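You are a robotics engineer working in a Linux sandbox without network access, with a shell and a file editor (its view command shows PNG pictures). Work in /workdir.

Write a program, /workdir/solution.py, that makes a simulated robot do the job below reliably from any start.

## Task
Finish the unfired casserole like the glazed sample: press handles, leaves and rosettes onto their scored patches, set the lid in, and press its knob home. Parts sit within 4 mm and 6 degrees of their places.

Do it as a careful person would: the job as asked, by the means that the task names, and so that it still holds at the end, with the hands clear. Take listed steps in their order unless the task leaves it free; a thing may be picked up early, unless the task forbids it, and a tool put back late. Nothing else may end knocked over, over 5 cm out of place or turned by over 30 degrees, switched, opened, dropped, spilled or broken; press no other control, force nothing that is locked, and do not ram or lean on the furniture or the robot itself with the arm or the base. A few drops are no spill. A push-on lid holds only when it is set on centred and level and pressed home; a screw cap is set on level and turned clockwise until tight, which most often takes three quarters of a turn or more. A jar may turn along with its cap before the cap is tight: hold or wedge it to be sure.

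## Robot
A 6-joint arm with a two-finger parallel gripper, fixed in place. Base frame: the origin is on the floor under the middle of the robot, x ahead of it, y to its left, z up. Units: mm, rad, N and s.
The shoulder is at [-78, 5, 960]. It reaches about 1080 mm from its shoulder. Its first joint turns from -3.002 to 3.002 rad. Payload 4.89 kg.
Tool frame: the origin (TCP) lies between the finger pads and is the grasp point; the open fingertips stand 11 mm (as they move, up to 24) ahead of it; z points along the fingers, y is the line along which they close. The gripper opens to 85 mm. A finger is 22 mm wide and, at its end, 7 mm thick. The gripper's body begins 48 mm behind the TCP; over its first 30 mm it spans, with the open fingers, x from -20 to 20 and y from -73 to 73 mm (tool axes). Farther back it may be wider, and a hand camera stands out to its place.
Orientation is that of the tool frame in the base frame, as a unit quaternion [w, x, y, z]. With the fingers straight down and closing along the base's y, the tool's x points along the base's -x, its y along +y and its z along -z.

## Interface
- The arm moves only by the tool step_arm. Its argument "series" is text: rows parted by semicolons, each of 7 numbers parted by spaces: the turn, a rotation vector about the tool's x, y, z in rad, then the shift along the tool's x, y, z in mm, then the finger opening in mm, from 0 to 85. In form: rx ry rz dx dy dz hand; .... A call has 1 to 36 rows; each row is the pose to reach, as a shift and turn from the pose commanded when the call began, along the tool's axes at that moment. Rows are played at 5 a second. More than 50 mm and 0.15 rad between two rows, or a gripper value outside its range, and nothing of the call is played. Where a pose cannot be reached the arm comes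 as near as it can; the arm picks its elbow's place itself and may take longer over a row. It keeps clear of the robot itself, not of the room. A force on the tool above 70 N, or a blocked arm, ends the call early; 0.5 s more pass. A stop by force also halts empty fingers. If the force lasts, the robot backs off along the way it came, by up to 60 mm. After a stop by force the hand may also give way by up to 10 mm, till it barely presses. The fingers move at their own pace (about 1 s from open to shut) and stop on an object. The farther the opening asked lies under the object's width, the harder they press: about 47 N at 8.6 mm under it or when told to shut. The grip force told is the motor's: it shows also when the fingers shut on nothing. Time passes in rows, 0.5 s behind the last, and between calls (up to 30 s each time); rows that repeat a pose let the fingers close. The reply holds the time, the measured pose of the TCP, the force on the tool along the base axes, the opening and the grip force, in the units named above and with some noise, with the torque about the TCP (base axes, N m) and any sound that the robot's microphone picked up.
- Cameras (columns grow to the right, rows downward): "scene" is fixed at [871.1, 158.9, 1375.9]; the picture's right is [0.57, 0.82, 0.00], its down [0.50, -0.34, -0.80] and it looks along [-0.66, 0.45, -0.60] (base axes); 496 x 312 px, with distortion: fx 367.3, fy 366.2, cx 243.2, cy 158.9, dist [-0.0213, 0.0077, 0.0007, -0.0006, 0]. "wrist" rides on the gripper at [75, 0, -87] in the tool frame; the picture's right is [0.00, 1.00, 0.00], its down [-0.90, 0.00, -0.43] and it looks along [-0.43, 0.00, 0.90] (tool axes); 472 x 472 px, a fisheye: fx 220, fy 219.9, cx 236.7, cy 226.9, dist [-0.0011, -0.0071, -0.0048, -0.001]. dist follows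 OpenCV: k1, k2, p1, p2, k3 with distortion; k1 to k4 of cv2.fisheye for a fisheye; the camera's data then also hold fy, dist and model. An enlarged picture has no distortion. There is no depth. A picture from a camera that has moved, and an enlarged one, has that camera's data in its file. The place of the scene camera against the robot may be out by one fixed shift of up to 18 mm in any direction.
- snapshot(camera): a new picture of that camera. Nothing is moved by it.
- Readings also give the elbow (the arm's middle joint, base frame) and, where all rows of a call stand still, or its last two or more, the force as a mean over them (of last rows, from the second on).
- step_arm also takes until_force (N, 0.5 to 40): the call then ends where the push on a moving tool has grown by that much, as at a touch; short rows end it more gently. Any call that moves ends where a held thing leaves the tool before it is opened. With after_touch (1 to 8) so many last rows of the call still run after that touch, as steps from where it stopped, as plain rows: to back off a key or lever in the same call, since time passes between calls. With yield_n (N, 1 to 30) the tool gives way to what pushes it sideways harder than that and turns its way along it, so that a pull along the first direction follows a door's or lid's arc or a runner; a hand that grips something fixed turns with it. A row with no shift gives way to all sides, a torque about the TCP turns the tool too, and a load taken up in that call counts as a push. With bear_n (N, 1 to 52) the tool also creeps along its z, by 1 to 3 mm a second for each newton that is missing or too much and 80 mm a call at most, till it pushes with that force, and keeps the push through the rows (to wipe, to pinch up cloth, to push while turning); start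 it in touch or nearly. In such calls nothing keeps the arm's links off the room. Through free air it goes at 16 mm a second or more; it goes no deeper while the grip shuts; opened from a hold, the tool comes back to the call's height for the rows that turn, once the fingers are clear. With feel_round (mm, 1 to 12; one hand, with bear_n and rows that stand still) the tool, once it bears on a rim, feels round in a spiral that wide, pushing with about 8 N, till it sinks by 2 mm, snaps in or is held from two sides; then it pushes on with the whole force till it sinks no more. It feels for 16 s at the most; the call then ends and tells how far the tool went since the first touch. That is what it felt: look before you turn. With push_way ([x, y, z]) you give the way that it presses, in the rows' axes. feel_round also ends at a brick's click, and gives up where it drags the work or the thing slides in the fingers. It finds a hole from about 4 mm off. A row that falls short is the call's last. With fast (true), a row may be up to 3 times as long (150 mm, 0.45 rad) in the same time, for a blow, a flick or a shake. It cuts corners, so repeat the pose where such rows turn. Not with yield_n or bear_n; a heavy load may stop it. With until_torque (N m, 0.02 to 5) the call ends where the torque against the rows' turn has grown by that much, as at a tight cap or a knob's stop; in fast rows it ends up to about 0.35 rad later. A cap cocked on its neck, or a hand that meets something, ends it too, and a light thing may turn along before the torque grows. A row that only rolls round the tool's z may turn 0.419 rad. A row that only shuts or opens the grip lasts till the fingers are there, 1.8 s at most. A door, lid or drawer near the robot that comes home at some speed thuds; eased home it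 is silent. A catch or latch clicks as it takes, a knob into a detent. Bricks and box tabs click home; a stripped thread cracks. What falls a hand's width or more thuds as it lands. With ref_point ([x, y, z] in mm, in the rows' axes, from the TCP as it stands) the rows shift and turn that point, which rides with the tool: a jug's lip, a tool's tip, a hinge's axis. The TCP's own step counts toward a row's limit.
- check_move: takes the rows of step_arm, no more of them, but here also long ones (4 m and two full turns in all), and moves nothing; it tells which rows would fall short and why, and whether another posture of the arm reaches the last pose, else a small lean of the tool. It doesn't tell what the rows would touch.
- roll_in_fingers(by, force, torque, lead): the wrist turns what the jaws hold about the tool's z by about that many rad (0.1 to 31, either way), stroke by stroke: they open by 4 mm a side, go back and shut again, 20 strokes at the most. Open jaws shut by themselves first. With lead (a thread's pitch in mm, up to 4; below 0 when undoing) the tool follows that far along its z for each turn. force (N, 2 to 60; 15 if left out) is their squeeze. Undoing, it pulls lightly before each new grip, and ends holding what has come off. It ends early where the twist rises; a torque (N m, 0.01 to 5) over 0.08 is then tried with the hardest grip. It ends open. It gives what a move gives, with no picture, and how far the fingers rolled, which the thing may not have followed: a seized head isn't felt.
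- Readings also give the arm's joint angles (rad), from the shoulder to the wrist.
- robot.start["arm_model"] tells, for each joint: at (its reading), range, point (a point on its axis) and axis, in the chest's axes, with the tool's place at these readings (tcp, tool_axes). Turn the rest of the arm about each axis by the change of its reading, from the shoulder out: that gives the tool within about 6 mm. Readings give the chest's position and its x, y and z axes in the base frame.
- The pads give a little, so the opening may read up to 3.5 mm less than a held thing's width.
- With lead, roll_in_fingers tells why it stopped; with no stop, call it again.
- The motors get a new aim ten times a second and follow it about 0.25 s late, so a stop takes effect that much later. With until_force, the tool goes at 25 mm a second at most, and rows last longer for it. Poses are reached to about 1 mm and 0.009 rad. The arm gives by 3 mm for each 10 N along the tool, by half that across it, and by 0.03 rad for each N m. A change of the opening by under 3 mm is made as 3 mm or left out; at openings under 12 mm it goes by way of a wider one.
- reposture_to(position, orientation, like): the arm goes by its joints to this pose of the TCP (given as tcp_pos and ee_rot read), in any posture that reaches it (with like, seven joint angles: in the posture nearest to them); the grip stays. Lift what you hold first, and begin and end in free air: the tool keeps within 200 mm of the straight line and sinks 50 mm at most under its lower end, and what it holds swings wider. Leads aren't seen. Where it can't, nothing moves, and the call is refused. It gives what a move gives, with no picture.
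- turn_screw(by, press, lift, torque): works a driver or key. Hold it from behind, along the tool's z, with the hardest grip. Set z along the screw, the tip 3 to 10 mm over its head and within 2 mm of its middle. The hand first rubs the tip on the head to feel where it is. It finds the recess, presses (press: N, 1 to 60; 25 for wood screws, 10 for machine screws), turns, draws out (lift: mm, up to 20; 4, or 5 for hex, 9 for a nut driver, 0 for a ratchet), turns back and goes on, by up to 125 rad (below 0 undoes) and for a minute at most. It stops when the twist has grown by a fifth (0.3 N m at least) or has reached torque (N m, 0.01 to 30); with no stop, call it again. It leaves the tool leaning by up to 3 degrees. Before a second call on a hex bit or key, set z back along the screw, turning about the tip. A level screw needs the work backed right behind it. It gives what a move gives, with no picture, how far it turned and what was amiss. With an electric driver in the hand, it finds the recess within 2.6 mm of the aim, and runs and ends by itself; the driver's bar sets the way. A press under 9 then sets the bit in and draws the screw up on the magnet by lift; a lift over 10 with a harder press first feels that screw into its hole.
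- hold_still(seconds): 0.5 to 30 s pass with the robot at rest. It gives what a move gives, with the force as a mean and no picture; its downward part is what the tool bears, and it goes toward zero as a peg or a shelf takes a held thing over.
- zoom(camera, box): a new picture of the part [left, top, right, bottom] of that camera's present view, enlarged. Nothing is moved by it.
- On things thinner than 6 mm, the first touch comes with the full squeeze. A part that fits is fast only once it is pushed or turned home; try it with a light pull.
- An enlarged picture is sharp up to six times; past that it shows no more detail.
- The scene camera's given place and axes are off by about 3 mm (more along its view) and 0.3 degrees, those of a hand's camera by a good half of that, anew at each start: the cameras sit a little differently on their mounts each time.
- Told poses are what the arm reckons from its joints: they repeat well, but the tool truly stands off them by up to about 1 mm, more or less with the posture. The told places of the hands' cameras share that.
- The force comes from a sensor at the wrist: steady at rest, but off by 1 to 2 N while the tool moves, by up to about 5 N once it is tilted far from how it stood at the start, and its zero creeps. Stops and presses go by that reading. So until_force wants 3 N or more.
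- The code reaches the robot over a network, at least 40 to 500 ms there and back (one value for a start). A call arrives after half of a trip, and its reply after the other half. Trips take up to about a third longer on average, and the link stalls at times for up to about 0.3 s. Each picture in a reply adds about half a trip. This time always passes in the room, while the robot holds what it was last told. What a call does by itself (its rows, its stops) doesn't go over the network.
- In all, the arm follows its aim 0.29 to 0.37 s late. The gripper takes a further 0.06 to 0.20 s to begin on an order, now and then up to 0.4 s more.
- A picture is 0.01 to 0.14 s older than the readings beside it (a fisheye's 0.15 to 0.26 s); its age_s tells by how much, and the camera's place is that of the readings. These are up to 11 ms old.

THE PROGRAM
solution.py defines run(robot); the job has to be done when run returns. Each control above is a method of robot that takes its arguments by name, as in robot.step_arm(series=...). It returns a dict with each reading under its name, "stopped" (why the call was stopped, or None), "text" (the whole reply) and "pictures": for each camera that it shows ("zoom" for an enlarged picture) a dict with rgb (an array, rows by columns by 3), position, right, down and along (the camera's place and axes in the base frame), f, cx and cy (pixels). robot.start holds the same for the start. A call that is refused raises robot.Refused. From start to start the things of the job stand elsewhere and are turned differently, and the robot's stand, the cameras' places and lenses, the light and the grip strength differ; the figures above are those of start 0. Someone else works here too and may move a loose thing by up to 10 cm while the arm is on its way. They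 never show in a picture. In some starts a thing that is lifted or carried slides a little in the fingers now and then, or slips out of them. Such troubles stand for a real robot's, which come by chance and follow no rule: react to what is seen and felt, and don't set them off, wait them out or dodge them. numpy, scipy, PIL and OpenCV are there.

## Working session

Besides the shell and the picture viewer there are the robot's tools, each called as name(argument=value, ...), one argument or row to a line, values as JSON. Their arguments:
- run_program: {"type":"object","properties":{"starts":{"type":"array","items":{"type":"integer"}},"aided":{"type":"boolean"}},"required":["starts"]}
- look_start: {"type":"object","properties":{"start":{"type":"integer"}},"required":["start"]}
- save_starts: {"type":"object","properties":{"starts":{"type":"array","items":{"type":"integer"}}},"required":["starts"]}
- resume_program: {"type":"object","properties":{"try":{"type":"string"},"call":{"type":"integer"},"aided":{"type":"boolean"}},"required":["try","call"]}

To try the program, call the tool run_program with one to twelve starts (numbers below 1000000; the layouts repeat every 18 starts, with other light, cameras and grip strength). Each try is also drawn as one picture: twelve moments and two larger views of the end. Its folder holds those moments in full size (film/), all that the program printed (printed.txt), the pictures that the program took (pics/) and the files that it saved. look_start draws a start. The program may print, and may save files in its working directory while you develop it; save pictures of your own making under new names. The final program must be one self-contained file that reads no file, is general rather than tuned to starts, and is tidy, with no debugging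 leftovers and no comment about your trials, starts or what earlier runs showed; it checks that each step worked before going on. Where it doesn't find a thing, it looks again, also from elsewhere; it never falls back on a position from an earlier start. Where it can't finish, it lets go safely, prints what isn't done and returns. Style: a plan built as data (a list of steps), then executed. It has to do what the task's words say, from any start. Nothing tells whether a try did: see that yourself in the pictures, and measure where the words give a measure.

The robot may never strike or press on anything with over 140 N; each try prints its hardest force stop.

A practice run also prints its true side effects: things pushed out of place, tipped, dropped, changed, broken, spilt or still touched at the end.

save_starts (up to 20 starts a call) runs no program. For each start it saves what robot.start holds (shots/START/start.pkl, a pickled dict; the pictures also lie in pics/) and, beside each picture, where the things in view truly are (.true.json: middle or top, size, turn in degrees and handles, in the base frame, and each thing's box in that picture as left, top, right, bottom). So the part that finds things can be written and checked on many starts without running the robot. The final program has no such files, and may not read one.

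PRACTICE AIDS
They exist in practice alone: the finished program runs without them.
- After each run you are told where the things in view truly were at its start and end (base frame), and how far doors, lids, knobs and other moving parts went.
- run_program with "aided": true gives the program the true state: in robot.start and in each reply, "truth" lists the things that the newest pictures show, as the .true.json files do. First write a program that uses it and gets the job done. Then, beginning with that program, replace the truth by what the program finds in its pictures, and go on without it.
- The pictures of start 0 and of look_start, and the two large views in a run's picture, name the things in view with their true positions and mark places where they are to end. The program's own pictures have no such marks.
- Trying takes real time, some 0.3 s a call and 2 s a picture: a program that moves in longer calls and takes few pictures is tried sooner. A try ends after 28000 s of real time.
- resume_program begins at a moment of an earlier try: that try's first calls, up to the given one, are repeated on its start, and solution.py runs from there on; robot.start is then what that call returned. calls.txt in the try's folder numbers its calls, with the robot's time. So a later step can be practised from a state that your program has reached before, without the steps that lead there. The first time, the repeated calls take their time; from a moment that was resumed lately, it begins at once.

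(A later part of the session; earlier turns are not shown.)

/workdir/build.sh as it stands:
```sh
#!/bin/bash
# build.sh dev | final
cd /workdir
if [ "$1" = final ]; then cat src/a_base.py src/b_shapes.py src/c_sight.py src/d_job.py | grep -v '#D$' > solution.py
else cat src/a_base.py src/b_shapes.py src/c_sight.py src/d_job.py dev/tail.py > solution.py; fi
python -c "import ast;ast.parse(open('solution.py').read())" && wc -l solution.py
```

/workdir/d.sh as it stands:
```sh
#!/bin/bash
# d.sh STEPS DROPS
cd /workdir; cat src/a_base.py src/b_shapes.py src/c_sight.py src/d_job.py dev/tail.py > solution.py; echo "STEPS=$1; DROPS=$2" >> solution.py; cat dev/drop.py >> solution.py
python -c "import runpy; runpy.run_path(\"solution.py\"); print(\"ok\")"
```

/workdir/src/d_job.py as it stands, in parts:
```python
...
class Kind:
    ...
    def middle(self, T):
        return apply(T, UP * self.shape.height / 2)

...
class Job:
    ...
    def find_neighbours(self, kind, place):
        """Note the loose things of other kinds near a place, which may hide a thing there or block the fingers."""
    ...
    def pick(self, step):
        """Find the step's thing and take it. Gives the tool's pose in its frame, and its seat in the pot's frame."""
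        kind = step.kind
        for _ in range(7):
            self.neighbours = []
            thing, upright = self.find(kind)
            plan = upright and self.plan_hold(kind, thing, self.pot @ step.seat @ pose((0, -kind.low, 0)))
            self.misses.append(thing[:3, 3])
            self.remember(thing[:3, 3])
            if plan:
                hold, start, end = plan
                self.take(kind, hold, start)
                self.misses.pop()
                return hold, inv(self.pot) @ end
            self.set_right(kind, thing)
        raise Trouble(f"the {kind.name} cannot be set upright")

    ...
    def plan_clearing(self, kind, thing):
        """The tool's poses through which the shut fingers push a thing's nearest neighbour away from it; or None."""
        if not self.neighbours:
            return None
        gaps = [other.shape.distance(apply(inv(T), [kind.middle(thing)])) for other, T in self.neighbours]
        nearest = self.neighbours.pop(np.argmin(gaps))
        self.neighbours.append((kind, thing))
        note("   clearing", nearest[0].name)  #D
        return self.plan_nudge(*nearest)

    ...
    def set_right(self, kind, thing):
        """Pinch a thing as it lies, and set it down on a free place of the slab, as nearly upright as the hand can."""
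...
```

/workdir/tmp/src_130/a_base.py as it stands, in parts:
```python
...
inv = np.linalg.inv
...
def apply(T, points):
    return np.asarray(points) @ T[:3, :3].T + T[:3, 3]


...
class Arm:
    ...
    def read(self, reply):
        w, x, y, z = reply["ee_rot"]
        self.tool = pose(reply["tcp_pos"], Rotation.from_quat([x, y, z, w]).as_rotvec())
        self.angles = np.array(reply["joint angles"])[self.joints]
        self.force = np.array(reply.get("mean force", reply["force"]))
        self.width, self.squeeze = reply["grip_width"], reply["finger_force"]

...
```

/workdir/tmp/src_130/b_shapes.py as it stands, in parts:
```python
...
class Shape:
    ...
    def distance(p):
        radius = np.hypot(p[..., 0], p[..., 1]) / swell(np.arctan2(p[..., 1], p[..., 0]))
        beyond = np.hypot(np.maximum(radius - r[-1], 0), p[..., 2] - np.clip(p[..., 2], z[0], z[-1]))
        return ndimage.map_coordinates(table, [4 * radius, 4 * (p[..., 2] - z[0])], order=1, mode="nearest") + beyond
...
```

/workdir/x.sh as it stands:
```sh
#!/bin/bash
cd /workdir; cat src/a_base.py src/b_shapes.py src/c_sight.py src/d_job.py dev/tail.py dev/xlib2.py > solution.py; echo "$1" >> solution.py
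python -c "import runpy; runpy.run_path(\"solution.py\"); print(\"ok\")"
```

run_program(
  starts=[6012,6013,6014],
  aided=true,
)

```text
start 6012: the program ran to its end; ended at 262 s after 117 calls; force stops 0; side effects: none; picture: runs/135_start6012/film.png
truly, at the start (base frame, mm): loop handle middle [552.0, 565.0, 780.0], turned 46.0 degrees; loop handle middle [609.0, 509.0, 780.0], turned 46.0 degrees; clay leaf middle [496.0, 508.0, 769.0], turned -44.0 degrees; clay leaf middle [553.0, 452.0, 769.0], turned -44.0 degrees; clay rosette middle [440.0, 451.0, 769.0], turned -44.0 degrees; clay rosette middle [497.0, 395.0, 769.0], turned -44.0 degrees; knobless lid middle [312.0, 963.0, 757.0], turned -47.0 degrees; clay knob middle [166.0, 647.0, 754.0], turned -64.0 degrees; unfired casserole middle [385.0, 675.0, 803.0], turned -45.0 degrees
truly, at the end (base frame, mm): loop handle middle [552.0, 565.0, 780.0], turned 46.0 degrees; loop handle middle [609.0, 509.0, 780.0], turned 46.0 degrees; clay leaf middle [494.0, 497.0, 769.0], turned -120.0 degrees; clay leaf middle [400.0, 587.0, 837.0], turned 9.0 degrees; clay rosette middle [440.0, 451.0, 769.0], turned -44.0 degrees; clay rosette middle [497.0, 395.0, 769.0], turned -44.0 degrees; knobless lid middle [312.0, 963.0, 757.0], turned -47.0 degrees; clay knob middle [251.0, 582.0, 754.0], turned -103.0 degrees; unfired casserole middle [386.0, 675.0, 803.0], turned -45.0 degrees; slate slab middle [525.0, 480.0, 752.0], turned -44.0 degrees; glazed sample middle [527.0, 986.0, 929.0], turned -45.0 degrees; red tape gun middle [704.0, 342.0, 769.0], turned 55.0 degrees
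truly, parts that move: brown carton left wall turns from 90 (shut) to 0 (open) degrees: 2 at the start, 2 to 2 on the way, 2 at the end
=== wedged leaf knob #15 c40
   found leaf 265.1,612.8,740.0 28.1 #17 c43
press on the first leaf: the leaf can be neither pinched nor pushed as it lies #18 c45
   found leaf 265.1,613.3,740.0 27.7 #24 c55
   found knob 251.5,583.5,740.0 0.00 #35 c67
   locate leaf 265.0,613.2,743.7 1.2 1.0 0.94,0.90,0.94 #37 c73
   regrasp 1.00 20.2 lean -15.0 -15.1 w 16.8 tip 0.00 room 1.4 #38 c75
   down -0.4 #38 c85
   found leaf 553.4,453.1,765.0 135.4 #40 c91
leaf at 554.0,451.9,765.0 lean 0.00 16.8 18.7 #42 c96
===== OK #49 c115

start 6013: the program ran to its end; ended at 297 s after 119 calls; force stops 0; side effects: none; picture: runs/135_start6013/film.png
truly, at the start (base frame, mm): loop handle middle [456.0, 619.0, 780.0], turned 45.0 degrees; loop handle middle [513.0, 562.0, 780.0], turned 45.0 degrees; clay leaf middle [400.0, 562.0, 769.0], turned -45.0 degrees; clay leaf middle [456.0, 506.0, 769.0], turned -45.0 degrees; clay rosette middle [343.0, 506.0, 769.0], turned -45.0 degrees; clay rosette middle [400.0, 449.0, 769.0], turned -45.0 degrees; knobless lid middle [158.0, 972.0, 757.0], turned 125.0 degrees; clay knob middle [91.0, 802.0, 754.0], turned 90.0 degrees; slate slab middle [428.0, 534.0, 752.0], turned -45.0 degrees; red tape gun middle [598.0, 377.0, 769.0], turned 55.0 degrees; unfired casserole middle [279.0, 711.0, 803.0], turned -45.0 degrees
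truly, at the end (base frame, mm): loop handle middle [456.0, 619.0, 780.0], turned 45.0 degrees; loop handle middle [513.0, 562.0, 780.0], turned 45.0 degrees; clay leaf middle [400.0, 562.0, 769.0], turned -45.0 degrees; clay leaf middle [294.0, 621.0, 836.0], turned -171.0 degrees; clay rosette middle [343.0, 506.0, 769.0], turned -45.0 degrees; clay rosette middle [400.0, 449.0, 769.0], turned -45.0 degrees; knobless lid middle [158.0, 972.0, 757.0], turned 125.0 degrees; clay knob middle [119.0, 659.0, 754.0], turned 2.0 degrees; unfired casserole middle [280.0, 710.0, 803.0], turned -45.0 degrees; slate slab middle [428.0, 534.0, 752.0], turned -45.0 degrees; glazed sample middle [421.0, 1022.0, 929.0], turned -45.0 degrees; red tape gun middle [598.0, 377.0, 769.0], turned 55.0 degrees
truly, parts that move: brown carton left wall turns from 90 (shut) to 0 (open) degrees: 2 at the start, 2 to 2 on the way, 2 at the end; brown carton left top flap turns from 90 (shut) to 0 (open) degrees: 0 at the start, 0 to 0 on the way, 0 at the end; brown carton left bottom flap turns from 90 (shut) to 0 (open) degrees: 0 at the start, 0 to 0 on the way, 0 at the end
=== wedged leaf knob #15 c41
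   found leaf 154.9,655.3,740.0 23.2 #17 c44
press on the first leaf: the leaf can be neither pinched nor pushed as it lies #18 c46
   found leaf 155.1,655.6,740.0 23.5 #24 c56
   found knob 119.0,658.9,740.0 0.00 #34 c67
   locate leaf 155.0,655.4,744.6 2.5 1.0 1.00,0.96,0.85 #38 c75
   regrasp 6.0 1.7 lean 0.00 2.2 w 16.8 tip 0.00 room 2.1 #39 c78
   down 1.2 #39 c88
   found leaf 444.7,502.9,765.0 59.7 #41 c94
leaf at 445.5,504.3,765.0 lean 0.00 16.8 16.9 #43 c99
===== OK #50 c117

start 6014: the program ran to its end; ended at 262 s after 132 calls; force stops 0; side effects: none; picture: runs/135_start6014/film.png
truly, at the start (base frame, mm): loop handle middle [603.0, 555.0, 780.0], turned 45.0 degrees; loop handle middle [659.0, 499.0, 780.0], turned 45.0 degrees; clay leaf middle [546.0, 499.0, 769.0], turned -45.0 degrees; clay leaf middle [603.0, 442.0, 769.0], turned -45.0 degrees; clay rosette middle [490.0, 442.0, 769.0], turned -45.0 degrees; clay rosette middle [546.0, 386.0, 769.0], turned -45.0 degrees; knobless lid middle [229.0, 756.0, 757.0], turned -74.0 degrees; clay knob middle [130.0, 658.0, 754.0], turned 113.0 degrees; unfired casserole middle [385.0, 605.0, 803.0], turned -45.0 degrees; slate slab middle [575.0, 470.0, 752.0], turned -45.0 degrees; red tape gun middle [704.0, 271.0, 769.0], turned 55.0 degrees
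truly, at the end (base frame, mm): loop handle middle [603.0, 555.0, 780.0], turned 45.0 degrees; loop handle middle [611.0, 507.0, 780.0], turned 36.0 degrees; clay leaf middle [546.0, 499.0, 769.0], turned -45.0 degrees; clay leaf middle [399.0, 515.0, 836.0], turned 9.0 degrees; clay rosette middle [490.0, 442.0, 769.0], turned -45.0 degrees; clay rosette middle [546.0, 386.0, 769.0], turned -45.0 degrees; knobless lid middle [229.0, 756.0, 757.0], turned -74.0 degrees; clay knob middle [230.0, 547.0, 754.0], turned 53.0 degrees; unfired casserole middle [385.0, 604.0, 803.0], turned -45.0 degrees; slate slab middle [575.0, 470.0, 752.0], turned -45.0 degrees; glazed sample middle [527.0, 916.0, 929.0], turned -45.0 degrees; red tape gun middle [704.0, 271.0, 769.0], turned 55.0 degrees
truly, parts that move: brown carton left top flap turns from 90 (shut) to 0 (open) degrees: 0 at the start, 0 to 0 on the way, 0 at the end; brown carton left wall turns from 90 (shut) to 0 (open) degrees: 2 at the start, 2 to 2 on the way, 2 at the end; brown carton left bottom flap turns from 90 (shut) to 0 (open) degrees: 0 at the start, 0 to 0 on the way, 0 at the end
=== wedged leaf knob #15 c40
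   found leaf 255.1,571.8,740.0 14.6 #17 c43
press on the first leaf: the leaf can be neither pinched nor pushed as it lies #18 c45
   found leaf 255.2,571.6,740.0 14.4 #24 c56
   found knob 231.1,547.4,740.0 0.00 #36 c69
   locate leaf 255.1,571.7,743.9 1.0 1.1 0.98,0.97,0.98 #42 c80
   regrasp 2.0 11.5 lean -15.0 -15.0 w 16.8 tip 0.00 room 1.1 #43 c83
   down 0.15 #43 c94
   found leaf 601.0,432.3,765.0 29.9 #45 c100
leaf at 601.3,431.7,765.0 lean 0.00 16.8 18.8 #47 c105
===== OK #56 c130
```

```bash
cd /workdir && ./d.sh "[0,3,5,6,7]" "[0,3,5,6,7]"
```

```text
ok
```

run_program(
  starts=[6015,6016,6017,6027],
  aided=true,
)

```text
start 6015: the program ran to its end; ended at 2527 s after 1217 calls; force stops 0; side effects: cas knob on the floor; picture: runs/136_start6015/film.png
truly, at the start (base frame, mm): loop handle middle [491.0, 531.0, 780.0], turned 47.0 degrees; loop handle middle [549.0, 476.0, 780.0], turned 47.0 degrees; clay leaf middle [436.0, 473.0, 769.0], turned -43.0 degrees; clay leaf middle [494.0, 418.0, 769.0], turned -43.0 degrees; clay rosette middle [381.0, 414.0, 769.0], turned -43.0 degrees; clay rosette middle [439.0, 360.0, 769.0], turned -43.0 degrees; knobless lid middle [178.0, 781.0, 757.0], turned 127.0 degrees; clay knob middle [242.0, 463.0, 754.0], turned 2.0 degrees; red tape gun middle [633.0, 271.0, 769.0], turned 55.0 degrees; slate slab middle [465.0, 445.0, 752.0], turned -43.0 degrees; brown carton left bottom flap middle [719.0, 34.0, 748.0], turned to 0.0 degrees (shut 90.0, open 0.0); brown carton left wall middle [774.0, 88.0, 748.0], turned to 2.0 degrees (shut 90.0, open 0.0); brown carton front bottom flap middle [734.0, 13.0, 742.0], turned to 0.0 degrees (shut 90.0, open 0.0); brown carton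 middle [792.0, 71.0, 742.0], turned -45.0 degrees
truly, at the end (base frame, mm): loop handle middle [391.0, 517.0, 753.0], turned 43.0 degrees; loop handle middle [384.0, 534.0, 844.0], turned 45.0 degrees; clay leaf middle [226.0, 619.0, 754.0], turned -88.0 degrees; clay leaf middle [225.0, 616.0, 836.0], turned 81.0 degrees; clay rosette middle [234.0, 562.0, 836.0], turned 27.0 degrees; clay rosette middle [276.0, 510.0, 754.0], turned -72.0 degrees; knobless lid middle [315.0, 603.0, 873.0], turned -131.0 degrees; unfired casserole middle [315.0, 603.0, 803.0], turned -45.0 degrees; slate slab middle [465.0, 445.0, 752.0], turned -43.0 degrees; glazed sample middle [456.0, 916.0, 929.0], turned -45.0 degrees
truly, parts that move: brown carton left bottom flap turns from 90 (shut) to 0 (open) degrees: 0 at the start, 0 to 0 on the way, 0 at the end; brown carton left wall turns from 90 (shut) to 0 (open) degrees: 2 at the start, 2 to 2 on the way, 2 at the end; brown carton front bottom flap turns from 90 (shut) to 0 (open) degrees: 0 at the start, 0 to 0 on the way, 0 at the end; brown carton left top flap turns from 90 (shut) to 0 (open) degrees: 0 at the start, 0 to 0 on the way, 0 at the end; brown carton front top flap turns from 90 (shut) to 0 (open) degrees: 0 at the start, 0 to 0 on the way, 0 at the end

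start 6016: the program ran to its end; ended at 1225 s after 709 calls; force stops 0; side effects: cas knob on the floor; picture: runs/136_start6016/film.png
truly, at the start (base frame, mm): loop handle middle [580.0, 536.0, 780.0], turned 41.0 degrees; loop handle middle [631.0, 475.0, 780.0], turned 41.0 degrees; clay leaf middle [519.0, 484.0, 769.0], turned -49.0 degrees; clay leaf middle [571.0, 423.0, 769.0], turned -49.0 degrees; clay rosette middle [458.0, 432.0, 769.0], turned -49.0 degrees; clay rosette middle [510.0, 371.0, 769.0], turned -49.0 degrees; knobless lid middle [273.0, 820.0, 757.0], turned -163.0 degrees; clay knob middle [195.0, 584.0, 754.0], turned -146.0 degrees; slate slab middle [545.0, 453.0, 752.0], turned -49.0 degrees; red tape gun middle [704.0, 271.0, 769.0], turned 55.0 degrees
truly, at the end (base frame, mm): loop handle middle [465.0, 519.0, 750.0], turned 40.0 degrees; loop handle middle [456.0, 536.0, 844.0], turned 45.0 degrees; clay leaf middle [297.0, 618.0, 836.0], turned -99.0 degrees; clay leaf middle [596.0, 435.0, 769.0], turned 32.0 degrees; clay rosette middle [306.0, 563.0, 836.0], turned 27.0 degrees; clay rosette middle [280.0, 483.0, 744.0], turned 13.0 degrees; knobless lid middle [387.0, 605.0, 873.0], turned -153.0 degrees; unfired casserole middle [386.0, 604.0, 803.0], turned -45.0 degrees; slate slab middle [545.0, 453.0, 752.0], turned -49.0 degrees; glazed sample middle [527.0, 916.0, 929.0], turned -45.0 degrees; sample plinth middle [527.0, 916.0, 795.0], turned -45.0 degrees
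truly, parts that move: brown carton left top flap turns from 90 (shut) to 0 (open) degrees: 0 at the start, 0 to 0 on the way, 0 at the end; brown carton left wall turns from 90 (shut) to 0 (open) degrees: 2 at the start, 2 to 2 on the way, 2 at the end; brown carton left bottom flap turns from 90 (shut) to 0 (open) degrees: 0 at the start, 0 to 0 on the way, 0 at the end; brown carton front top flap turns from 90 (shut) to 0 (open) degrees: 0 at the start, 0 to 0 on the way, 0 at the end; brown carton front bottom flap turns from 90 (shut) to 0 (open) degrees: 0 at the start, 0 to 0 on the way, 0 at the end

start 6017: the program ran to its end; ended at 1826 s after 1011 calls; force stops 0; side effects: cas knob on the floor; picture: runs/136_start6017/film.png
truly, at the start (base frame, mm): loop handle middle [559.0, 577.0, 780.0], turned 45.0 degrees; loop handle middle [615.0, 521.0, 780.0], turned 45.0 degrees; clay leaf middle [502.0, 521.0, 769.0], turned -45.0 degrees; clay leaf middle [558.0, 464.0, 769.0], turned -45.0 degrees; clay rosette middle [445.0, 465.0, 769.0], turned -45.0 degrees; clay rosette middle [502.0, 408.0, 769.0], turned -45.0 degrees; knobless lid middle [204.0, 827.0, 757.0], turned -85.0 degrees; clay knob middle [282.0, 475.0, 754.0], turned -115.0 degrees; white witness cone middle [-3.0, 803.0, 774.0], turned -45.0 degrees
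truly, at the end (base frame, mm): loop handle middle [443.0, 548.0, 747.0], turned 45.0 degrees; loop handle middle [418.0, 571.0, 844.0], turned 46.0 degrees; clay leaf middle [398.0, 527.0, 744.0], turned 160.0 degrees; clay leaf middle [259.0, 652.0, 836.0], turned 81.0 degrees; clay rosette middle [268.0, 598.0, 835.0], turned 27.0 degrees; clay rosette middle [502.0, 408.0, 769.0], turned -45.0 degrees; knobless lid middle [348.0, 640.0, 873.0], turned -81.0 degrees; unfired casserole middle [348.0, 640.0, 803.0], turned -45.0 degrees; slate slab middle [530.0, 493.0, 752.0], turned -45.0 degrees; glazed sample middle [491.0, 951.0, 929.0], turned -45.0 degrees; sample plinth middle [491.0, 951.0, 795.0], turned -45.0 degrees
truly, parts that move: brown carton left top flap turns from 90 (shut) to 0 (open) degrees: 0 at the start, 0 to 0 on the way, 0 at the end; brown carton left wall turns from 90 (shut) to 0 (open) degrees: 2 at the start, 2 to 2 on the way, 2 at the end

start 6027: the program ran to its end; ended at 2358 s after 1186 calls; force stops 0; side effects: cas knob on the floor; picture: runs/136_start6027/film.png
truly, at the start (base frame, mm): loop handle middle [558.0, 583.0, 780.0], turned 46.0 degrees; loop handle middle [615.0, 527.0, 780.0], turned 46.0 degrees; clay leaf middle [502.0, 525.0, 769.0], turned -44.0 degrees; clay leaf middle [559.0, 470.0, 769.0], turned -44.0 degrees; clay rosette middle [446.0, 468.0, 769.0], turned -44.0 degrees; clay rosette middle [504.0, 412.0, 769.0], turned -44.0 degrees; knobless lid middle [162.0, 774.0, 757.0], turned 59.0 degrees; clay knob middle [311.0, 534.0, 754.0], turned -57.0 degrees
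truly, at the end (base frame, mm): loop handle middle [453.0, 605.0, 844.0], turned 45.0 degrees; loop handle middle [487.0, 567.0, 771.0], turned 50.0 degrees; clay leaf middle [295.0, 688.0, 836.0], turned -99.0 degrees; clay leaf middle [504.0, 558.0, 769.0], turned -36.0 degrees; clay rosette middle [327.0, 525.0, 744.0], turned -17.0 degrees; clay rosette middle [304.0, 634.0, 836.0], turned 28.0 degrees; knobless lid middle [385.0, 675.0, 873.0], turned -161.0 degrees; clay knob middle [-26.0, 266.0, 17.0], turned -56.0 degrees; unfired casserole middle [384.0, 675.0, 803.0], turned -45.0 degrees; slate slab middle [531.0, 497.0, 752.0], turned -44.0 degrees; glazed sample middle [527.0, 986.0, 929.0], turned -45.0 degrees; sample plinth middle [527.0, 986.0, 795.0], turned -45.0 degrees
truly, parts that move: brown carton left top flap turns from 90 (shut) to 0 (open) degrees: 0 at the start, 0 to 0 on the way, 0 at the end; brown carton left wall turns from 90 (shut) to 0 (open) degrees: 2 at the start, 2 to 2 on the way, 2 at the end; brown carton left bottom flap turns from 90 (shut) to 0 (open) degrees: 0 at the start, 0 to 0 on the way, 0 at the end; brown carton front top flap turns from 90 (shut) to 0 (open) degrees: 0 at the start, 0 to 0 on the way, 0 at the end
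```

```bash
cd /workdir && for d in runs/136_*; do echo "## $d"; grep -E "=====|Error|Traceback|clearing|nudge|: the|: no|: it|: a " $d/notes.txt | cut -c1-110; done
```

```text
## runs/136_start6015
===== press on the first handle OK #28 c66
press on the second leaf: it slipped out of the fingers #41 c97
   nudge -132.0 -12.0 5.0 0.60 -23.0 #68 c139
press on the second leaf: it slipped out of the fingers #132 c283
press on the second leaf: it slipped out of the fingers #155 c326
===== press on the second leaf OK #189 c404
===== press on the second rosette OK #208 c450
set the lid in: the lid is not in the fingers #239 c504
===== set the lid in OK #334 c669
press the knob home: no loose knob was found #520 c923
press the knob home: no loose knob was found #740 c1213
===== press the knob home FAILED #740 c1214
## runs/136_start6016
===== press on the first handle OK #28 c67
===== press on the second leaf OK #66 c158
===== press on the second rosette OK #85 c205
===== set the lid in OK #101 c249
press the knob home: no loose knob was found #309 c532
press the knob home: no loose knob was found #453 c704
===== press the knob home FAILED #453 c705
## runs/136_start6017
===== press on the first handle OK #36 c97
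===== press on the second leaf OK #56 c146
press on the second rosette: the fingers met something beside the rosette #67 c172
===== press on the second rosette OK #108 c255
===== set the lid in OK #146 c339
press the knob home: no loose knob was found #408 c688
press the knob home: no loose knob was found #655 c1007
===== press the knob home FAILED #655 c1008
## runs/136_start6027
===== press on the first handle OK #26 c61
press on the second leaf: the leaf is not where it was #30 c68
===== press on the second leaf OK #53 c125
===== press on the second rosette OK #74 c179
set the lid in: the lid can be neither pinched nor pushed as it lies #122 c268
set the lid in: the lid can be neither pinched nor pushed as it lies #145 c301
set the lid in: the lid can be neither pinched nor pushed as it lies #169 c336
set the lid in: the lid can be neither pinched nor pushed as it lies #194 c372
set the lid in: the lid can be neither pinched nor pushed as it lies #220 c408
   clearing rosette #244 c443
   nudge 180.0 0.00 2.5 0.00 -19.0 #244 c443
set the lid in: it slipped out of the fingers #352 c625
===== set the lid in OK #364 c656
press the knob home: no loose knob was found #575 c931
press the knob home: no loose knob was found #772 c1182
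===== press the knob home FAILED #772 c1183
```

```bash
cd /workdir && for d in runs/136_*; do echo "## $d"; grep -A7 -B3 "DROP 7" $d/notes.txt | cut -c1-130; done; echo; echo EARLIER; for f in $(grep -l "DROP 7" runs/*/notes.txt | sort -V); do echo "$f $(grep 'DROP 7' $f | head -1 | cut -c1-50) $(grep '=====.*knob' $f | cut -c1-40)"; done; echo; echo NATURAL; grep -hE "knob home: (it slipped|the knob is not in the f|no loose)" runs/*/printed.txt | cut -c1-60 | sed 's/ #.*//' | sort | uniq -c; grep -lE "knob home: (it slipped|the knob is not in the f|no loose)" runs/*/printed.txt; grep -l "casserole is finished" runs/*/printed.txt | wc -l
```

```text
## runs/136_start6015
===== set the lid in OK #334 c669
   found knob 239.9,462.7,740.0 0.00 #336 c672
knob at 242.0,462.7,740.0 lean 0.00 37.1 45.4 #338 c677
DROP 7.0 row 13.0 22.0 265.6,509.6,922.2 #338 c678
      heard: thud #338 c679
press the knob home: dropped by the test #338 c679
      heard: thud #338 c680
   locate knob 427.6,555.5,737.8 58.5 0.33 0.35,0.27,0.38 #357 c705
   locate knob 396.3,516.2,749.0 129.4 0.56 0.74,0.61,0.57 #410 c767
   locate knob 396.5,513.2,756.1 65.8 0.24 0.39,0.37,0.48 #435 c798
   locate knob 397.2,517.6,749.4 80.4 0.37 0.44,0.58,0.27 #443 c810
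## runs/136_start6016
===== set the lid in OK #101 c249
   found knob 195.1,584.3,740.0 0.00 #103 c252
knob at 194.5,584.0,740.0 lean 0.00 37.1 43.9 #105 c257
DROP 7.0 row 10.0 18.0 237.2,588.4,922.2 #105 c258
      heard: thud, thud #105 c259
press the knob home: dropped by the test #105 c259
      heard: thud, thud, thud #105 c260
   found leaf 597.1,434.3,765.0 32.1 #182 c347
   locate knob 467.4,521.8,751.0 45.8 0.31 0.33,0.46,0.41 #184 c353
   found leaf 597.0,434.3,765.0 31.7 #191 c361
   locate knob 465.1,530.9,758.9 47.1 0.32 0.51,0.33,0.32 #193 c367
## runs/136_start6017
===== set the lid in OK #146 c339
   found knob 281.9,474.6,740.0 0.00 #148 c342
knob at 281.6,475.6,740.0 lean 0.00 37.5 38.7 #150 c347
DROP 7.0 row 21.0 24.0 339.0,616.4,922.2 #150 c348
press the knob home: dropped by the test #150 c349
      heard: thud, thud #150 c350
   locate knob 427.7,568.3,765.2 22.9 0.37 0.50,0.31,0.30 #169 c377
   locate knob 431.1,566.7,770.5 59.3 0.50 0.81,0.29,0.40 #180 c393
   locate knob 427.9,570.7,764.4 44.8 0.37 0.70,0.27,0.18 #190 c408
   found rosette 502.4,407.9,765.0 -0.3 #261 c487
   locate knob 451.9,548.1,739.3 11.6 0.50 0.59,0.55,0.61 #263 c493
## runs/136_start6027
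===== set the lid in OK #364 c656
   found knob 302.3,535.2,740.0 0.00 #366 c659
knob at 303.6,535.6,740.0 lean 0.00 37.3 51.9 #368 c664
DROP 7.0 row 18.0 23.0 361.0,634.9,922.2 #368 c665
      heard: thud #368 c666
press the knob home: dropped by the test #368 c666
      heard: thud, thud #368 c667
   locate knob 422.1,995.0,743.6 138.3 0.13 0.77,0.88,0.39 #464 c777
   locate knob 420.7,1000.2,748.0 169.6 -0.3 0.64,0.30,0.50 #479 c796
   locate knob 416.3,1004.6,749.1 87.0 -0.1 0.55,0.60,0.75 #494 c814
   found leaf 503.9,558.2,765.0 143.5 #512 c836

EARLIER
runs/068_start100/notes.txt DROP 7.0 row 18.0 20.0 360.2,681.9,922.2 #404 c835 ===== press the knob home FAILED #481 c9
runs/068_start101/notes.txt DROP 7.0 row 33.0 35.0 278.6,717.2,922.8 #314 c640 ===== press the knob home FAILED #501 c8
runs/068_start102/notes.txt DROP 7.0 row 2.0 19.0 201.1,677.1,815.5 #574 c870 ===== press the knob home FAILED #683 c1
runs/068_start103/notes.txt DROP 7.0 row 15.0 17.0 224.0,671.6,922.2 #324 c601 ===== press the knob home FAILED #505 c8
runs/068_start104/notes.txt DROP 7.0 row 12.0 21.0 156.0,638.1,922.2 #241 c522 ===== press the knob home FAILED #435 c7
runs/068_start105/notes.txt DROP 7.0 row 14.0 23.0 343.2,595.0,922.2 #388 c664 ===== press the knob home FAILED #570 c8
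runs/069_start100/notes.txt DROP 7.0 row 6.0 20.0 142.8,748.0,900.9 #570 c1007 ===== press the knob home FAILED #738 c1
runs/069_start101/notes.txt DROP 7.0 row 22.0 35.0 257.8,819.1,922.8 #765 c135 ===== press the knob home OK #774 c1388
runs/069_start102/notes.txt DROP 7.0 row 6.0 17.0 201.0,676.5,900.9 #410 c897 ===== press the knob home FAILED #464 c9
runs/069_start103/notes.txt DROP 7.0 row 13.0 17.0 181.5,662.6,922.2 #487 c108 ===== press the knob home FAILED #683 c1
runs/072_start100/notes.txt DROP 7.0 row 10.0 20.0 203.2,729.3,922.2 #780 c156 ===== press the knob home OK #904 c1780
runs/072_start101/notes.txt DROP 7.0 row 23.0 35.0 259.3,810.7,922.8 #1118 c19 ===== press the knob home OK #1137 c1971
runs/072_start102/notes.txt DROP 7.0 row 2.0 17.0 201.7,677.0,815.4 #874 c1928 ===== press the knob home OK #910 c2023
runs/072_start103/notes.txt DROP 7.0 row 4.0 17.0 57.2,640.3,858.2 #360 c869 ===== press the knob home FAILED #770 c1
runs/116_start100/notes.txt DROP 7.0 row 19.0 20.0 382.6,672.9,922.2 #796 c130 ===== press the knob home OK #841 c1443
runs/116_start101/notes.txt DROP 7.0 row 24.0 35.0 257.3,801.5,922.8 #662 c117 ===== press the knob home FAILED #853 c1
runs/116_start102/notes.txt DROP 7.0 row 9.0 17.0 234.2,653.2,922.2 #119 c307 ===== press the knob home OK #244 c532
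runs/116_start103/notes.txt DROP 7.0 row 6.0 17.0 57.4,640.6,900.8 #200 c513 ===== press the knob home FAILED #408 c8
runs/116_start104/notes.txt DROP 7.0 row 16.0 20.0 248.6,618.8,922.2 #139 c348 ===== press the knob home OK #148 c381
runs/116_start105/notes.txt DROP 7.0 row 20.0 23.0 376.2,650.6,922.2 #261 c680 ===== press the knob home FAILED #493 c9
runs/136_start6015/notes.txt DROP 7.0 row 13.0 22.0 265.6,509.6,922.2 #338 c678 ===== press the knob home FAILED #740 c1
runs/136_start6016/notes.txt DROP 7.0 row 10.0 18.0 237.2,588.4,922.2 #105 c258 ===== press the knob home FAILED #453 c7
runs/136_start6017/notes.txt DROP 7.0 row 21.0 24.0 339.0,616.4,922.2 #150 c348 ===== press the knob home FAILED #655 c1
runs/136_start6027/notes.txt DROP 7.0 row 18.0 23.0 361.0,634.9,922.2 #368 c665 ===== press the knob home FAILED #772 c1

NATURAL
      7 press the knob home: no loose knob was found
runs/047_start5/printed.txt
123
```

```bash
cd /workdir && for d in runs/136_start6027 runs/136_start6016; do echo "## $d"; sed -n '/DROP 6/,/===== set/p' $d/notes.txt | grep -vE "check|width" | cut -c1-110; done
```

```text
## runs/136_start6027
DROP 6.0 row 13.0 19.0 291.0,716.8,915.2 #78 c188
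set the lid in: dropped by the test #78 c189
   locate lid 213.4,766.7,758.7 154.1 0.99 1.00,0.96,1.00 #101 c222
     truly knobless lid -2.6,0.7,-0.4 #101 c223
   regrasp 448.0 52.9 lean 47.3 46.1 w 13.0 tip 68.0 room 26.4 #102 c225
   down 0.04 #102 c237
   locate lid 507.6,517.1,764.0 170.9 0.81 0.98,1.00,1.00 #121 c265
     truly knobless lid -3.4,3.1,-26.5 #121 c266
set the lid in: the lid can be neither pinched nor pushed as it lies #122 c268
   locate lid 507.6,517.1,764.0 171.0 0.81 0.96,1.00,1.00 #144 c298
     truly knobless lid -3.4,3.1,-26.5 #144 c299
set the lid in: the lid can be neither pinched nor pushed as it lies #145 c301
   locate lid 507.6,517.2,764.1 171.1 0.81 0.97,1.00,1.00 #168 c333
     truly knobless lid -3.4,3.2,-26.5 #168 c334
set the lid in: the lid can be neither pinched nor pushed as it lies #169 c336
   locate lid 507.7,517.3,763.9 171.1 0.81 0.97,0.99,1.00 #193 c369
     truly knobless lid -3.3,3.3,-26.5 #193 c370
set the lid in: the lid can be neither pinched nor pushed as it lies #194 c372
   locate lid 507.6,517.0,763.8 171.0 0.81 0.97,1.00,1.00 #219 c405
     truly knobless lid -3.4,3.0,-26.5 #219 c406
set the lid in: the lid can be neither pinched nor pushed as it lies #220 c408
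   found rosette 373.5,525.0,740.0 22.2 #238 c431
   locate lid 507.6,517.3,763.7 171.0 0.80 0.97,1.00,1.00 #243 c440
     truly knobless lid -3.4,3.3,-26.5 #243 c441
   clearing rosette #244 c443
   nudge 180.0 0.00 2.5 0.00 -19.0 #244 c443
   pushed 55.9 #244 c447
   locate lid 507.6,517.2,763.9 171.2 0.81 0.99,1.00,1.00 #263 c476
     truly knobless lid -3.4,3.2,-26.5 #263 c477
   found knob 302.5,534.7,740.0 0.00 #272 c487
   locate lid 384.2,601.4,760.4 126.2 0.19 0.83,0.30,0.30 #278 c496
   locate lid 507.6,517.1,763.7 171.1 0.80 0.97,1.00,1.00 #289 c512
     truly knobless lid -3.4,3.1,-26.5 #289 c513
   locate lid 507.6,517.3,763.9 170.9 0.80 0.95,1.00,1.00 #298 c527
     truly knobless lid -3.4,3.3,-26.5 #298 c528
   locate lid 507.6,517.1,764.0 171.0 0.80 0.96,1.00,1.00 #314 c550
     truly knobless lid -3.4,3.1,-26.5 #314 c551
   locate lid 507.6,517.1,763.8 171.1 0.79 0.96,1.00,1.00 #323 c565
     truly knobless lid -3.4,3.1,-26.5 #323 c566
   locate lid 426.7,319.4,796.6 72.1 0.17 0.37,0.19,0.26 #338 c585
   locate lid 511.0,513.8,793.2 9.1 1.1 0.93,0.99,0.97 #347 c600
     truly knobless lid 0.0,-0.2,-0.2 #347 c601
   regrasp 469.0 -4.9 lean 0.00 9.0 w 15.6 tip 0.00 room 33.9 #348 c603
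   down 0.48 #348 c613
   found lid 614.7,518.1,765.0 0.00 #350 c619
lid at 614.7,517.6,765.0 lean 0.00 15.5 51.8 #352 c624
set the lid in: it slipped out of the fingers #352 c625
   found lid 614.9,518.5,765.0 0.00 #358 c639
lid at 615.4,518.7,765.0 lean 0.00 15.5 51.6 #360 c644
   in hand -0.8,0.3,-3.1,0.0,0.0 #361 c646
   touch -0.2,0.5,-0.0 #362 c651
===== set the lid in OK #364 c656
## runs/136_start6016
DROP 6.0 row 9.0 25.0 291.8,783.2,915.2 #89 c215
      heard: thud #89 c216
set the lid in: dropped by the test #89 c216
   found lid 292.8,785.1,740.0 0.00 #95 c230
lid at 292.3,784.5,740.0 lean 0.00 16.0 43.9 #97 c235
   in hand 0.6,-0.2,0.3,-0.0,0.1 #98 c237
   touch -0.5,0.9,0.8 #99 c244
===== set the lid in OK #101 c249
```

```bash
cd /workdir && python - <<'EOF'
p='src/d_job.py'; s=open(p).read()
def rep(a,b):
    global s
    assert s.count(a)==1,(s.count(a),a)
    s=s.replace(a,b)
rep('''        if not self.neighbours:
            return None
        gaps = [other.shape.distance(apply(inv(T), [kind.middle(thing)])) for other, T in self.neighbours]
''','''        gaps = [other.shape.distance(apply(inv(T) @ thing, kind.shape.points)).min() for other, T in self.neighbours]
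        if min(gaps, default=np.inf) > 30:
            return None
''')
rep('''            self.set_right(kind, thing)
''','''            if upright:
                self.find_neighbours(kind, kind.middle(thing))
            self.set_right(kind, thing)
''')
open(p,'w').write(s)
EOF
./x.sh "SIDE=(15,55)
$(cat dev/wedge.py)
_pr, _pn, _ph = Job.plan_regrasp, Job.plan_nudge, Job.plan_hold
hemmed = lambda: any('wedged' in n for n in NOTES) and not any(n.startswith('   pushed') for n in NOTES)
Job.plan_regrasp = lambda s, k, *a: None if hemmed() else _pr(s, k, *a)
Job.plan_hold = lambda s, k, *a: None if hemmed() else _ph(s, k, *a)
Job.plan_nudge = lambda s, k, *a: None if hemmed() and k is not KNOBS else _pn(s, k, *a)
"
```

```text
ok
```

run_program(
  starts=[6012,6013,6008,6009],
  aided=true,
)

```text
start 6012: the program ran to its end; ended at 310 s after 141 calls; force stops 0; side effects: none; picture: runs/137_start6012/film.png
truly, at the start (base frame, mm): loop handle middle [552.0, 565.0, 780.0], turned 46.0 degrees; loop handle middle [609.0, 509.0, 780.0], turned 46.0 degrees; clay leaf middle [496.0, 508.0, 769.0], turned -44.0 degrees; clay leaf middle [553.0, 452.0, 769.0], turned -44.0 degrees; clay rosette middle [440.0, 451.0, 769.0], turned -44.0 degrees; clay rosette middle [497.0, 395.0, 769.0], turned -44.0 degrees; knobless lid middle [312.0, 963.0, 757.0], turned -47.0 degrees; clay knob middle [166.0, 647.0, 754.0], turned -64.0 degrees; unfired casserole middle [385.0, 675.0, 803.0], turned -45.0 degrees
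truly, at the end (base frame, mm): loop handle middle [552.0, 565.0, 780.0], turned 46.0 degrees; loop handle middle [609.0, 509.0, 780.0], turned 46.0 degrees; clay leaf middle [496.0, 508.0, 769.0], turned -44.0 degrees; clay leaf middle [553.0, 452.0, 769.0], turned -44.0 degrees; clay rosette middle [447.0, 456.0, 769.0], turned -8.0 degrees; clay rosette middle [344.0, 595.0, 836.0], turned 63.0 degrees; knobless lid middle [312.0, 963.0, 757.0], turned -47.0 degrees; clay knob middle [243.0, 587.0, 754.0], turned -107.0 degrees; unfired casserole middle [385.0, 675.0, 803.0], turned -45.0 degrees; slate slab middle [525.0, 480.0, 752.0], turned -44.0 degrees; glazed sample middle [527.0, 986.0, 929.0], turned -45.0 degrees
truly, parts that move: brown carton left wall turns from 90 (shut) to 0 (open) degrees: 2 at the start, 2 to 2 on the way, 2 at the end
=== wedged rosette knob #18 c46
   found rosette 254.6,645.4,740.0 14.2 #20 c49
   found knob 227.4,626.1,740.0 0.00 #27 c57
   clearing knob #29 c60
   nudge -60.0 0.00 2.5 0.00 -38.0 #29 c60
   pushed 56.1 #29 c64
   found rosette 254.1,645.4,740.0 13.9 #32 c73
   found knob 242.6,588.0,740.0 0.00 #46 c88
   locate rosette 254.2,645.4,744.2 0.47 0.88 1.00,0.70,0.64 #48 c94
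   regrasp 62.0 -3.1 lean 0.00 0.43 w 24.0 tip 0.00 room 2.7 #49 c97
   down -0.6 #49 c108
   found rosette 497.3,396.0,765.0 0.80 #51 c114
rosette at 497.4,395.3,765.0 lean 0.00 24.1 17.4 #53 c119
===== OK #60 c139

start 6013: the program ran to its end; ended at 334 s after 137 calls; force stops 0; side effects: none; picture: runs/137_start6013/film.png
truly, at the start (base frame, mm): loop handle middle [456.0, 619.0, 780.0], turned 45.0 degrees; loop handle middle [513.0, 562.0, 780.0], turned 45.0 degrees; clay leaf middle [400.0, 562.0, 769.0], turned -45.0 degrees; clay leaf middle [456.0, 506.0, 769.0], turned -45.0 degrees; clay rosette middle [343.0, 506.0, 769.0], turned -45.0 degrees; clay rosette middle [400.0, 449.0, 769.0], turned -45.0 degrees; knobless lid middle [158.0, 972.0, 757.0], turned 125.0 degrees; clay knob middle [91.0, 802.0, 754.0], turned 90.0 degrees; slate slab middle [428.0, 534.0, 752.0], turned -45.0 degrees; red tape gun middle [598.0, 377.0, 769.0], turned 55.0 degrees; unfired casserole middle [279.0, 711.0, 803.0], turned -45.0 degrees
truly, at the end (base frame, mm): loop handle middle [456.0, 619.0, 780.0], turned 45.0 degrees; loop handle middle [513.0, 562.0, 780.0], turned 45.0 degrees; clay leaf middle [400.0, 562.0, 769.0], turned -45.0 degrees; clay leaf middle [456.0, 506.0, 769.0], turned -45.0 degrees; clay rosette middle [238.0, 629.0, 835.0], turned 62.0 degrees; clay rosette middle [403.0, 455.0, 769.0], turned -7.0 degrees; knobless lid middle [158.0, 972.0, 757.0], turned 125.0 degrees; clay knob middle [174.0, 588.0, 754.0], turned 45.0 degrees; unfired casserole middle [279.0, 711.0, 803.0], turned -45.0 degrees; slate slab middle [428.0, 534.0, 752.0], turned -45.0 degrees; glazed sample middle [421.0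, 1022.0, 929.0], turned -45.0 degrees
truly, parts that move: brown carton left bottom flap turns from 90 (shut) to 0 (open) degrees: 0 at the start, 0 to 0 on the way, 0 at the end; brown carton left wall turns from 90 (shut) to 0 (open) degrees: 2 at the start, 2 to 2 on the way, 2 at the end; brown carton left top flap turns from 90 (shut) to 0 (open) degrees: 0 at the start, 0 to 0 on the way, 0 at the end
=== wedged rosette knob #15 c40
   found rosette 156.7,650.7,740.0 25.6 #17 c43
   found knob 147.3,621.6,740.0 0.00 #24 c51
   clearing knob #29 c57
   nudge -48.0 0.00 2.5 0.00 -36.0 #29 c57
   pushed 55.6 #29 c61
   found rosette 156.8,651.1,740.0 25.6 #32 c70
   found knob 173.8,586.7,740.0 0.00 #44 c83
   locate rosette 156.9,650.9,744.2 1.7 0.91 1.00,0.73,0.71 #48 c91
   regrasp 78.0 -2.7 lean 0.00 1.6 w 24.0 tip 0.00 room 2.8 #49 c93
   down 0.81 #49 c103
   found rosette 342.2,505.3,765.0 -0.0 #51 c109
rosette at 343.0,506.4,765.0 lean 0.00 24.0 17.9 #53 c114
===== OK #60 c135

start 6008: the program ran to its end; ended at 302 s after 136 calls; force stops 0; side effects: none; picture: runs/137_start6008/film.png
truly, at the start (base frame, mm): loop handle middle [507.0, 522.0, 780.0], turned 43.0 degrees; loop handle middle [561.0, 464.0, 780.0], turned 43.0 degrees; clay leaf middle [448.0, 467.0, 769.0], turned -47.0 degrees; clay leaf middle [503.0, 409.0, 769.0], turned -47.0 degrees; clay rosette middle [390.0, 412.0, 769.0], turned -47.0 degrees; clay rosette middle [445.0, 354.0, 769.0], turned -47.0 degrees; knobless lid middle [233.0, 861.0, 757.0], turned -110.0 degrees; clay knob middle [56.0, 659.0, 754.0], turned -39.0 degrees; red tape gun middle [633.0, 271.0, 769.0], turned 55.0 degrees; slate slab middle [476.0, 438.0, 752.0],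 turned -47.0 degrees; brown carton left bottom flap middle [719.0, 34.0, 748.0], turned to 0.0 degrees (shut 90.0, open 0.0)
truly, at the end (base frame, mm): loop handle middle [507.0, 522.0, 780.0], turned 43.0 degrees; loop handle middle [561.0, 464.0, 780.0], turned 43.0 degrees; clay leaf middle [448.0, 467.0, 769.0], turned -47.0 degrees; clay leaf middle [329.0, 515.0, 836.0], turned 9.0 degrees; clay rosette middle [390.0, 412.0, 769.0], turned -47.0 degrees; clay rosette middle [445.0, 354.0, 769.0], turned -47.0 degrees; knobless lid middle [233.0, 861.0, 757.0], turned -110.0 degrees; clay knob middle [149.0, 582.0, 754.0], turned -101.0 degrees; unfired casserole middle [315.0, 604.0, 803.0], turned -45.0 degrees; slate slab middle [476.0, 438.0, 752.0], turned -47.0 degrees; glazed sample middle [456.0, 916.0, 929.0], turned -45.0 degrees; red tape gun middle [633.0, 271.0, 769.0], turned 55.0 degrees
truly, parts that move: brown carton left bottom flap turns from 90 (shut) to 0 (open) degrees: 0 at the start, 0 to 0 on the way, 0 at the end; brown carton left wall turns from 90 (shut) to 0 (open) degrees: 2 at the start, 2 to 2 on the way, 2 at the end; brown carton left top flap turns from 90 (shut) to 0 (open) degrees: 0 at the start, 0 to 0 on the way, 0 at the end
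=== wedged leaf knob #15 c39
   found leaf 196.9,541.2,740.0 27.9 #17 c42
   found knob 161.1,541.6,740.0 0.00 #24 c50
   clearing knob #28 c55
   nudge 96.0 0.00 2.5 0.00 -38.0 #28 c55
   pushed 56.0 #28 c60
   found leaf 196.6,541.4,740.0 28.6 #31 c69
   found knob 149.6,581.5,740.0 0.00 #41 c80
   locate leaf 196.1,541.1,744.1 0.73 1.1 0.96,0.99,0.98 #46 c92
   regrasp 17.0 0.12 lean 0.00 -0.1 w 16.8 tip 0.00 room 1.9 #47 c95
   down 0.36 #47 c105
   found leaf 493.7,405.3,765.0 29.7 #49 c111
leaf at 493.4,405.7,765.0 lean 0.00 16.8 17.7 #51 c116
===== OK #58 c134

start 6009: the program ran to its end; ended at 300 s after 140 calls; force stops 0; side effects: none; picture: runs/137_start6009/film.png
truly, at the start (base frame, mm): loop handle middle [558.0, 583.0, 780.0], turned 46.0 degrees; loop handle middle [615.0, 527.0, 780.0], turned 46.0 degrees; clay leaf middle [502.0, 525.0, 769.0], turned -44.0 degrees; clay leaf middle [559.0, 470.0, 769.0], turned -44.0 degrees; clay rosette middle [446.0, 468.0, 769.0], turned -44.0 degrees; clay rosette middle [504.0, 412.0, 769.0], turned -44.0 degrees; knobless lid middle [162.0, 774.0, 757.0], turned 59.0 degrees; clay knob middle [311.0, 534.0, 754.0], turned -57.0 degrees; unfired casserole middle [385.0, 675.0, 803.0], turned -45.0 degrees
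truly, at the end (base frame, mm): loop handle middle [558.0, 583.0, 780.0], turned 46.0 degrees; loop handle middle [615.0, 527.0, 780.0], turned 46.0 degrees; clay leaf middle [502.0, 525.0, 769.0], turned -44.0 degrees; clay leaf middle [559.0, 470.0, 769.0], turned -44.0 degrees; clay rosette middle [446.0, 468.0, 769.0], turned -44.0 degrees; clay rosette middle [344.0, 595.0, 835.0], turned 63.0 degrees; knobless lid middle [162.0, 774.0, 757.0], turned 59.0 degrees; clay knob middle [276.0, 551.0, 754.0], turned -72.0 degrees; unfired casserole middle [386.0, 676.0, 803.0], turned -45.0 degrees; slate slab middle [531.0, 497.0, 752.0], turned -44.0 degrees; glazed sample middle [527.0, 986.0, 929.0], turned -45.0 degrees
truly, parts that move: brown carton left wall turns from 90 (shut) to 0 (open) degrees: 2 at the start, 2 to 2 on the way, 2 at the end; brown carton left top flap turns from 90 (shut) to 0 (open) degrees: 0 at the start, 0 to 0 on the way, 0 at the end
=== wedged rosette knob #15 c40
   found rosette 267.2,611.1,740.0 28.9 #17 c43
   found knob 249.3,586.0,740.0 0.00 #24 c51
   clearing knob #29 c57
   nudge -48.0 0.00 2.5 0.00 -36.0 #29 c57
   pushed 55.8 #29 c61
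   found rosette 267.1,610.9,740.0 28.4 #32 c70
   found knob 276.2,551.0,740.0 0.00 #44 c83
   locate rosette 267.1,610.9,743.9 0.58 0.95 1.00,0.82,0.73 #50 c93
   regrasp 60.0 -3.4 lean 0.00 -0.6 w 24.0 tip 0.00 room 2.8 #51 c95
   down -0.2 #51 c106
   found rosette 507.8,418.2,765.0 7.5 #53 c112
rosette at 506.9,418.0,765.0 lean 0.00 24.0 17.1 #55 c117
===== OK #62 c138
```

```bash
cd /workdir && ./build.sh final && cp solution.py tmp/final_138.py && diff tmp/final_118.py solution.py; awk 'length>120' solution.py | wc -l; grep -nE "note\(|LOG|#D|truth|open\(" solution.py
```

```text
1524 solution.py
794a795
>         self.neighbours = []    # the kinds and the poses of the loose things beside one that has fallen
908a910,929
>     def standing(self, kind, wide, places):
>         """The poses of the things of this kind that stand upright at any of these places in the present view."""
>         for _, guess in search(wide, kind.shape, wide.paint(kind.paint, self.bench), kind.stances(), places):
>             view = self.eye.zoom(kind.middle(guess), kind.shape.radius + 25)
>             thing = fit([view], kind.shape, guess, (3, 3, 0, 0, 0, 8 * (kind.folds < ROUND)))
>             if kind.face_up(view, thing) and self.sees(view, kind, thing, least=0.85):
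>                 yield thing
> 
>     def find_neighbours(self, kind, place):
>         """Note the loose things of other kinds near a place, which may hide a thing there or block the fingers."""
>         wide = self.look_from(UP, place, 195)
>         if wide is None:
>             return
>         places = self.open_places(wide, self.pot, disc(place, 160, 2.5))
>         self.neighbours = [(other, T) for other in self.haunts if other is not kind
>                            for T in self.standing(other, wide, places)]
>         for other, T in self.neighbours:
>             if other.folds == ROUND:
>                 self.remember(T[:3, 3], other)
> 
914,918c935,937
<         paint, places = wide.paint(kind.paint, self.bench), self.open_places(wide, self.pot, disc(centre, 195, 2.5))
<         for _, guess in search(wide, kind.shape, paint, kind.stances(), places):
<             view = self.eye.zoom(kind.middle(guess), kind.shape.radius + 25)
<             thing = fit([view], kind.shape, guess, (3, 3, 0, 0, 0, 8 * (kind.folds < ROUND)))
<             if kind.face_up(view, thing) and self.sees(view, kind, thing, least=0.85) and not self.missed(thing):
---
>         places = self.open_places(wide, self.pot, disc(centre, 195, 2.5))
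>         for thing in self.standing(kind, wide, places):
>             if not self.missed(thing):
920c939
<         guesses = search(wide, kind.shape, paint, kind.rests(), places, least=0.12)
---
>         guesses = search(wide, kind.shape, wide.paint(kind.paint, self.bench), kind.rests(), places, least=0.12)
955a975,976
>         self.find_neighbours(kind, middle)
>         covers = self.solids()
992c1013
<         """The shapes and poses of the sample, the slab, the pot and what is on it, but for one step's thing."""
---
>         """The shapes and poses of all that is known to stand in the way, but for one step's thing."""
994c1015,1016
<         return [(SLAB, self.slab), (POT, self.pot), *trimmings, *self.sample]
---
>         loose = [(kind.shape, T) for kind, T in self.neighbours]
>         return [(SLAB, self.slab), (POT, self.pot), *trimmings, *loose, *self.sample]
1044a1067
>             self.neighbours = []
1053a1077,1078
>             if upright:
>                 self.find_neighbours(kind, kind.middle(thing))
1057,1060c1082,1086
<     def remember(self, place):
<         """Note a place at which to look first for what is sought."""
<         others = [haunt for haunt in self.haunts[self.sought] if norm((haunt - place)[:2]) > 30]
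<         self.haunts[self.sought] = [np.r_[place[:2], BENCH], *others]
---
>     def remember(self, place, kind=None):
>         """Note a place at which to look first for this kind, or else for what is sought."""
>         kind = kind or self.sought
>         others = [haunt for haunt in self.haunts[kind] if norm((haunt - place)[:2]) > 30]
>         self.haunts[kind] = [np.r_[place[:2], BENCH], *others]
1200c1226
<         """The tool's poses through which the shut fingers push a thing toward the open."""
---
>         """The tool's poses through which the shut fingers push a thing toward the open; or None."""
1222c1248,1257
<         raise Trouble(f"the {kind.name} can be neither pinched nor pushed as it lies")
---
>         return None
> 
>     def plan_clearing(self, kind, thing):
>         """The tool's poses through which the shut fingers push a thing's nearest neighbour away from it; or None."""
>         gaps = [other.shape.distance(apply(inv(T) @ thing, kind.shape.points)).min() for other, T in self.neighbours]
>         if min(gaps, default=np.inf) > 30:
>             return None
>         nearest = self.neighbours.pop(np.argmin(gaps))
>         self.neighbours.append((kind, thing))
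>         return self.plan_nudge(*nearest)
1238c1273
<         """Push a thing that cannot be pinched as it lies."""
---
>         """Push a thing that cannot be pinched as it lies, or else what hems it in."""
1240c1275,1278
<         stroke = on_back and self.plan_rocking(thing, place) or self.plan_nudge(kind, thing)
---
>         stroke = (on_back and self.plan_rocking(thing, place) or self.plan_nudge(kind, thing)
>                   or self.plan_clearing(kind, thing))
>         if stroke is None:
>             raise Trouble(f"the {kind.name} can be neither pinched nor pushed as it lies")
0
```

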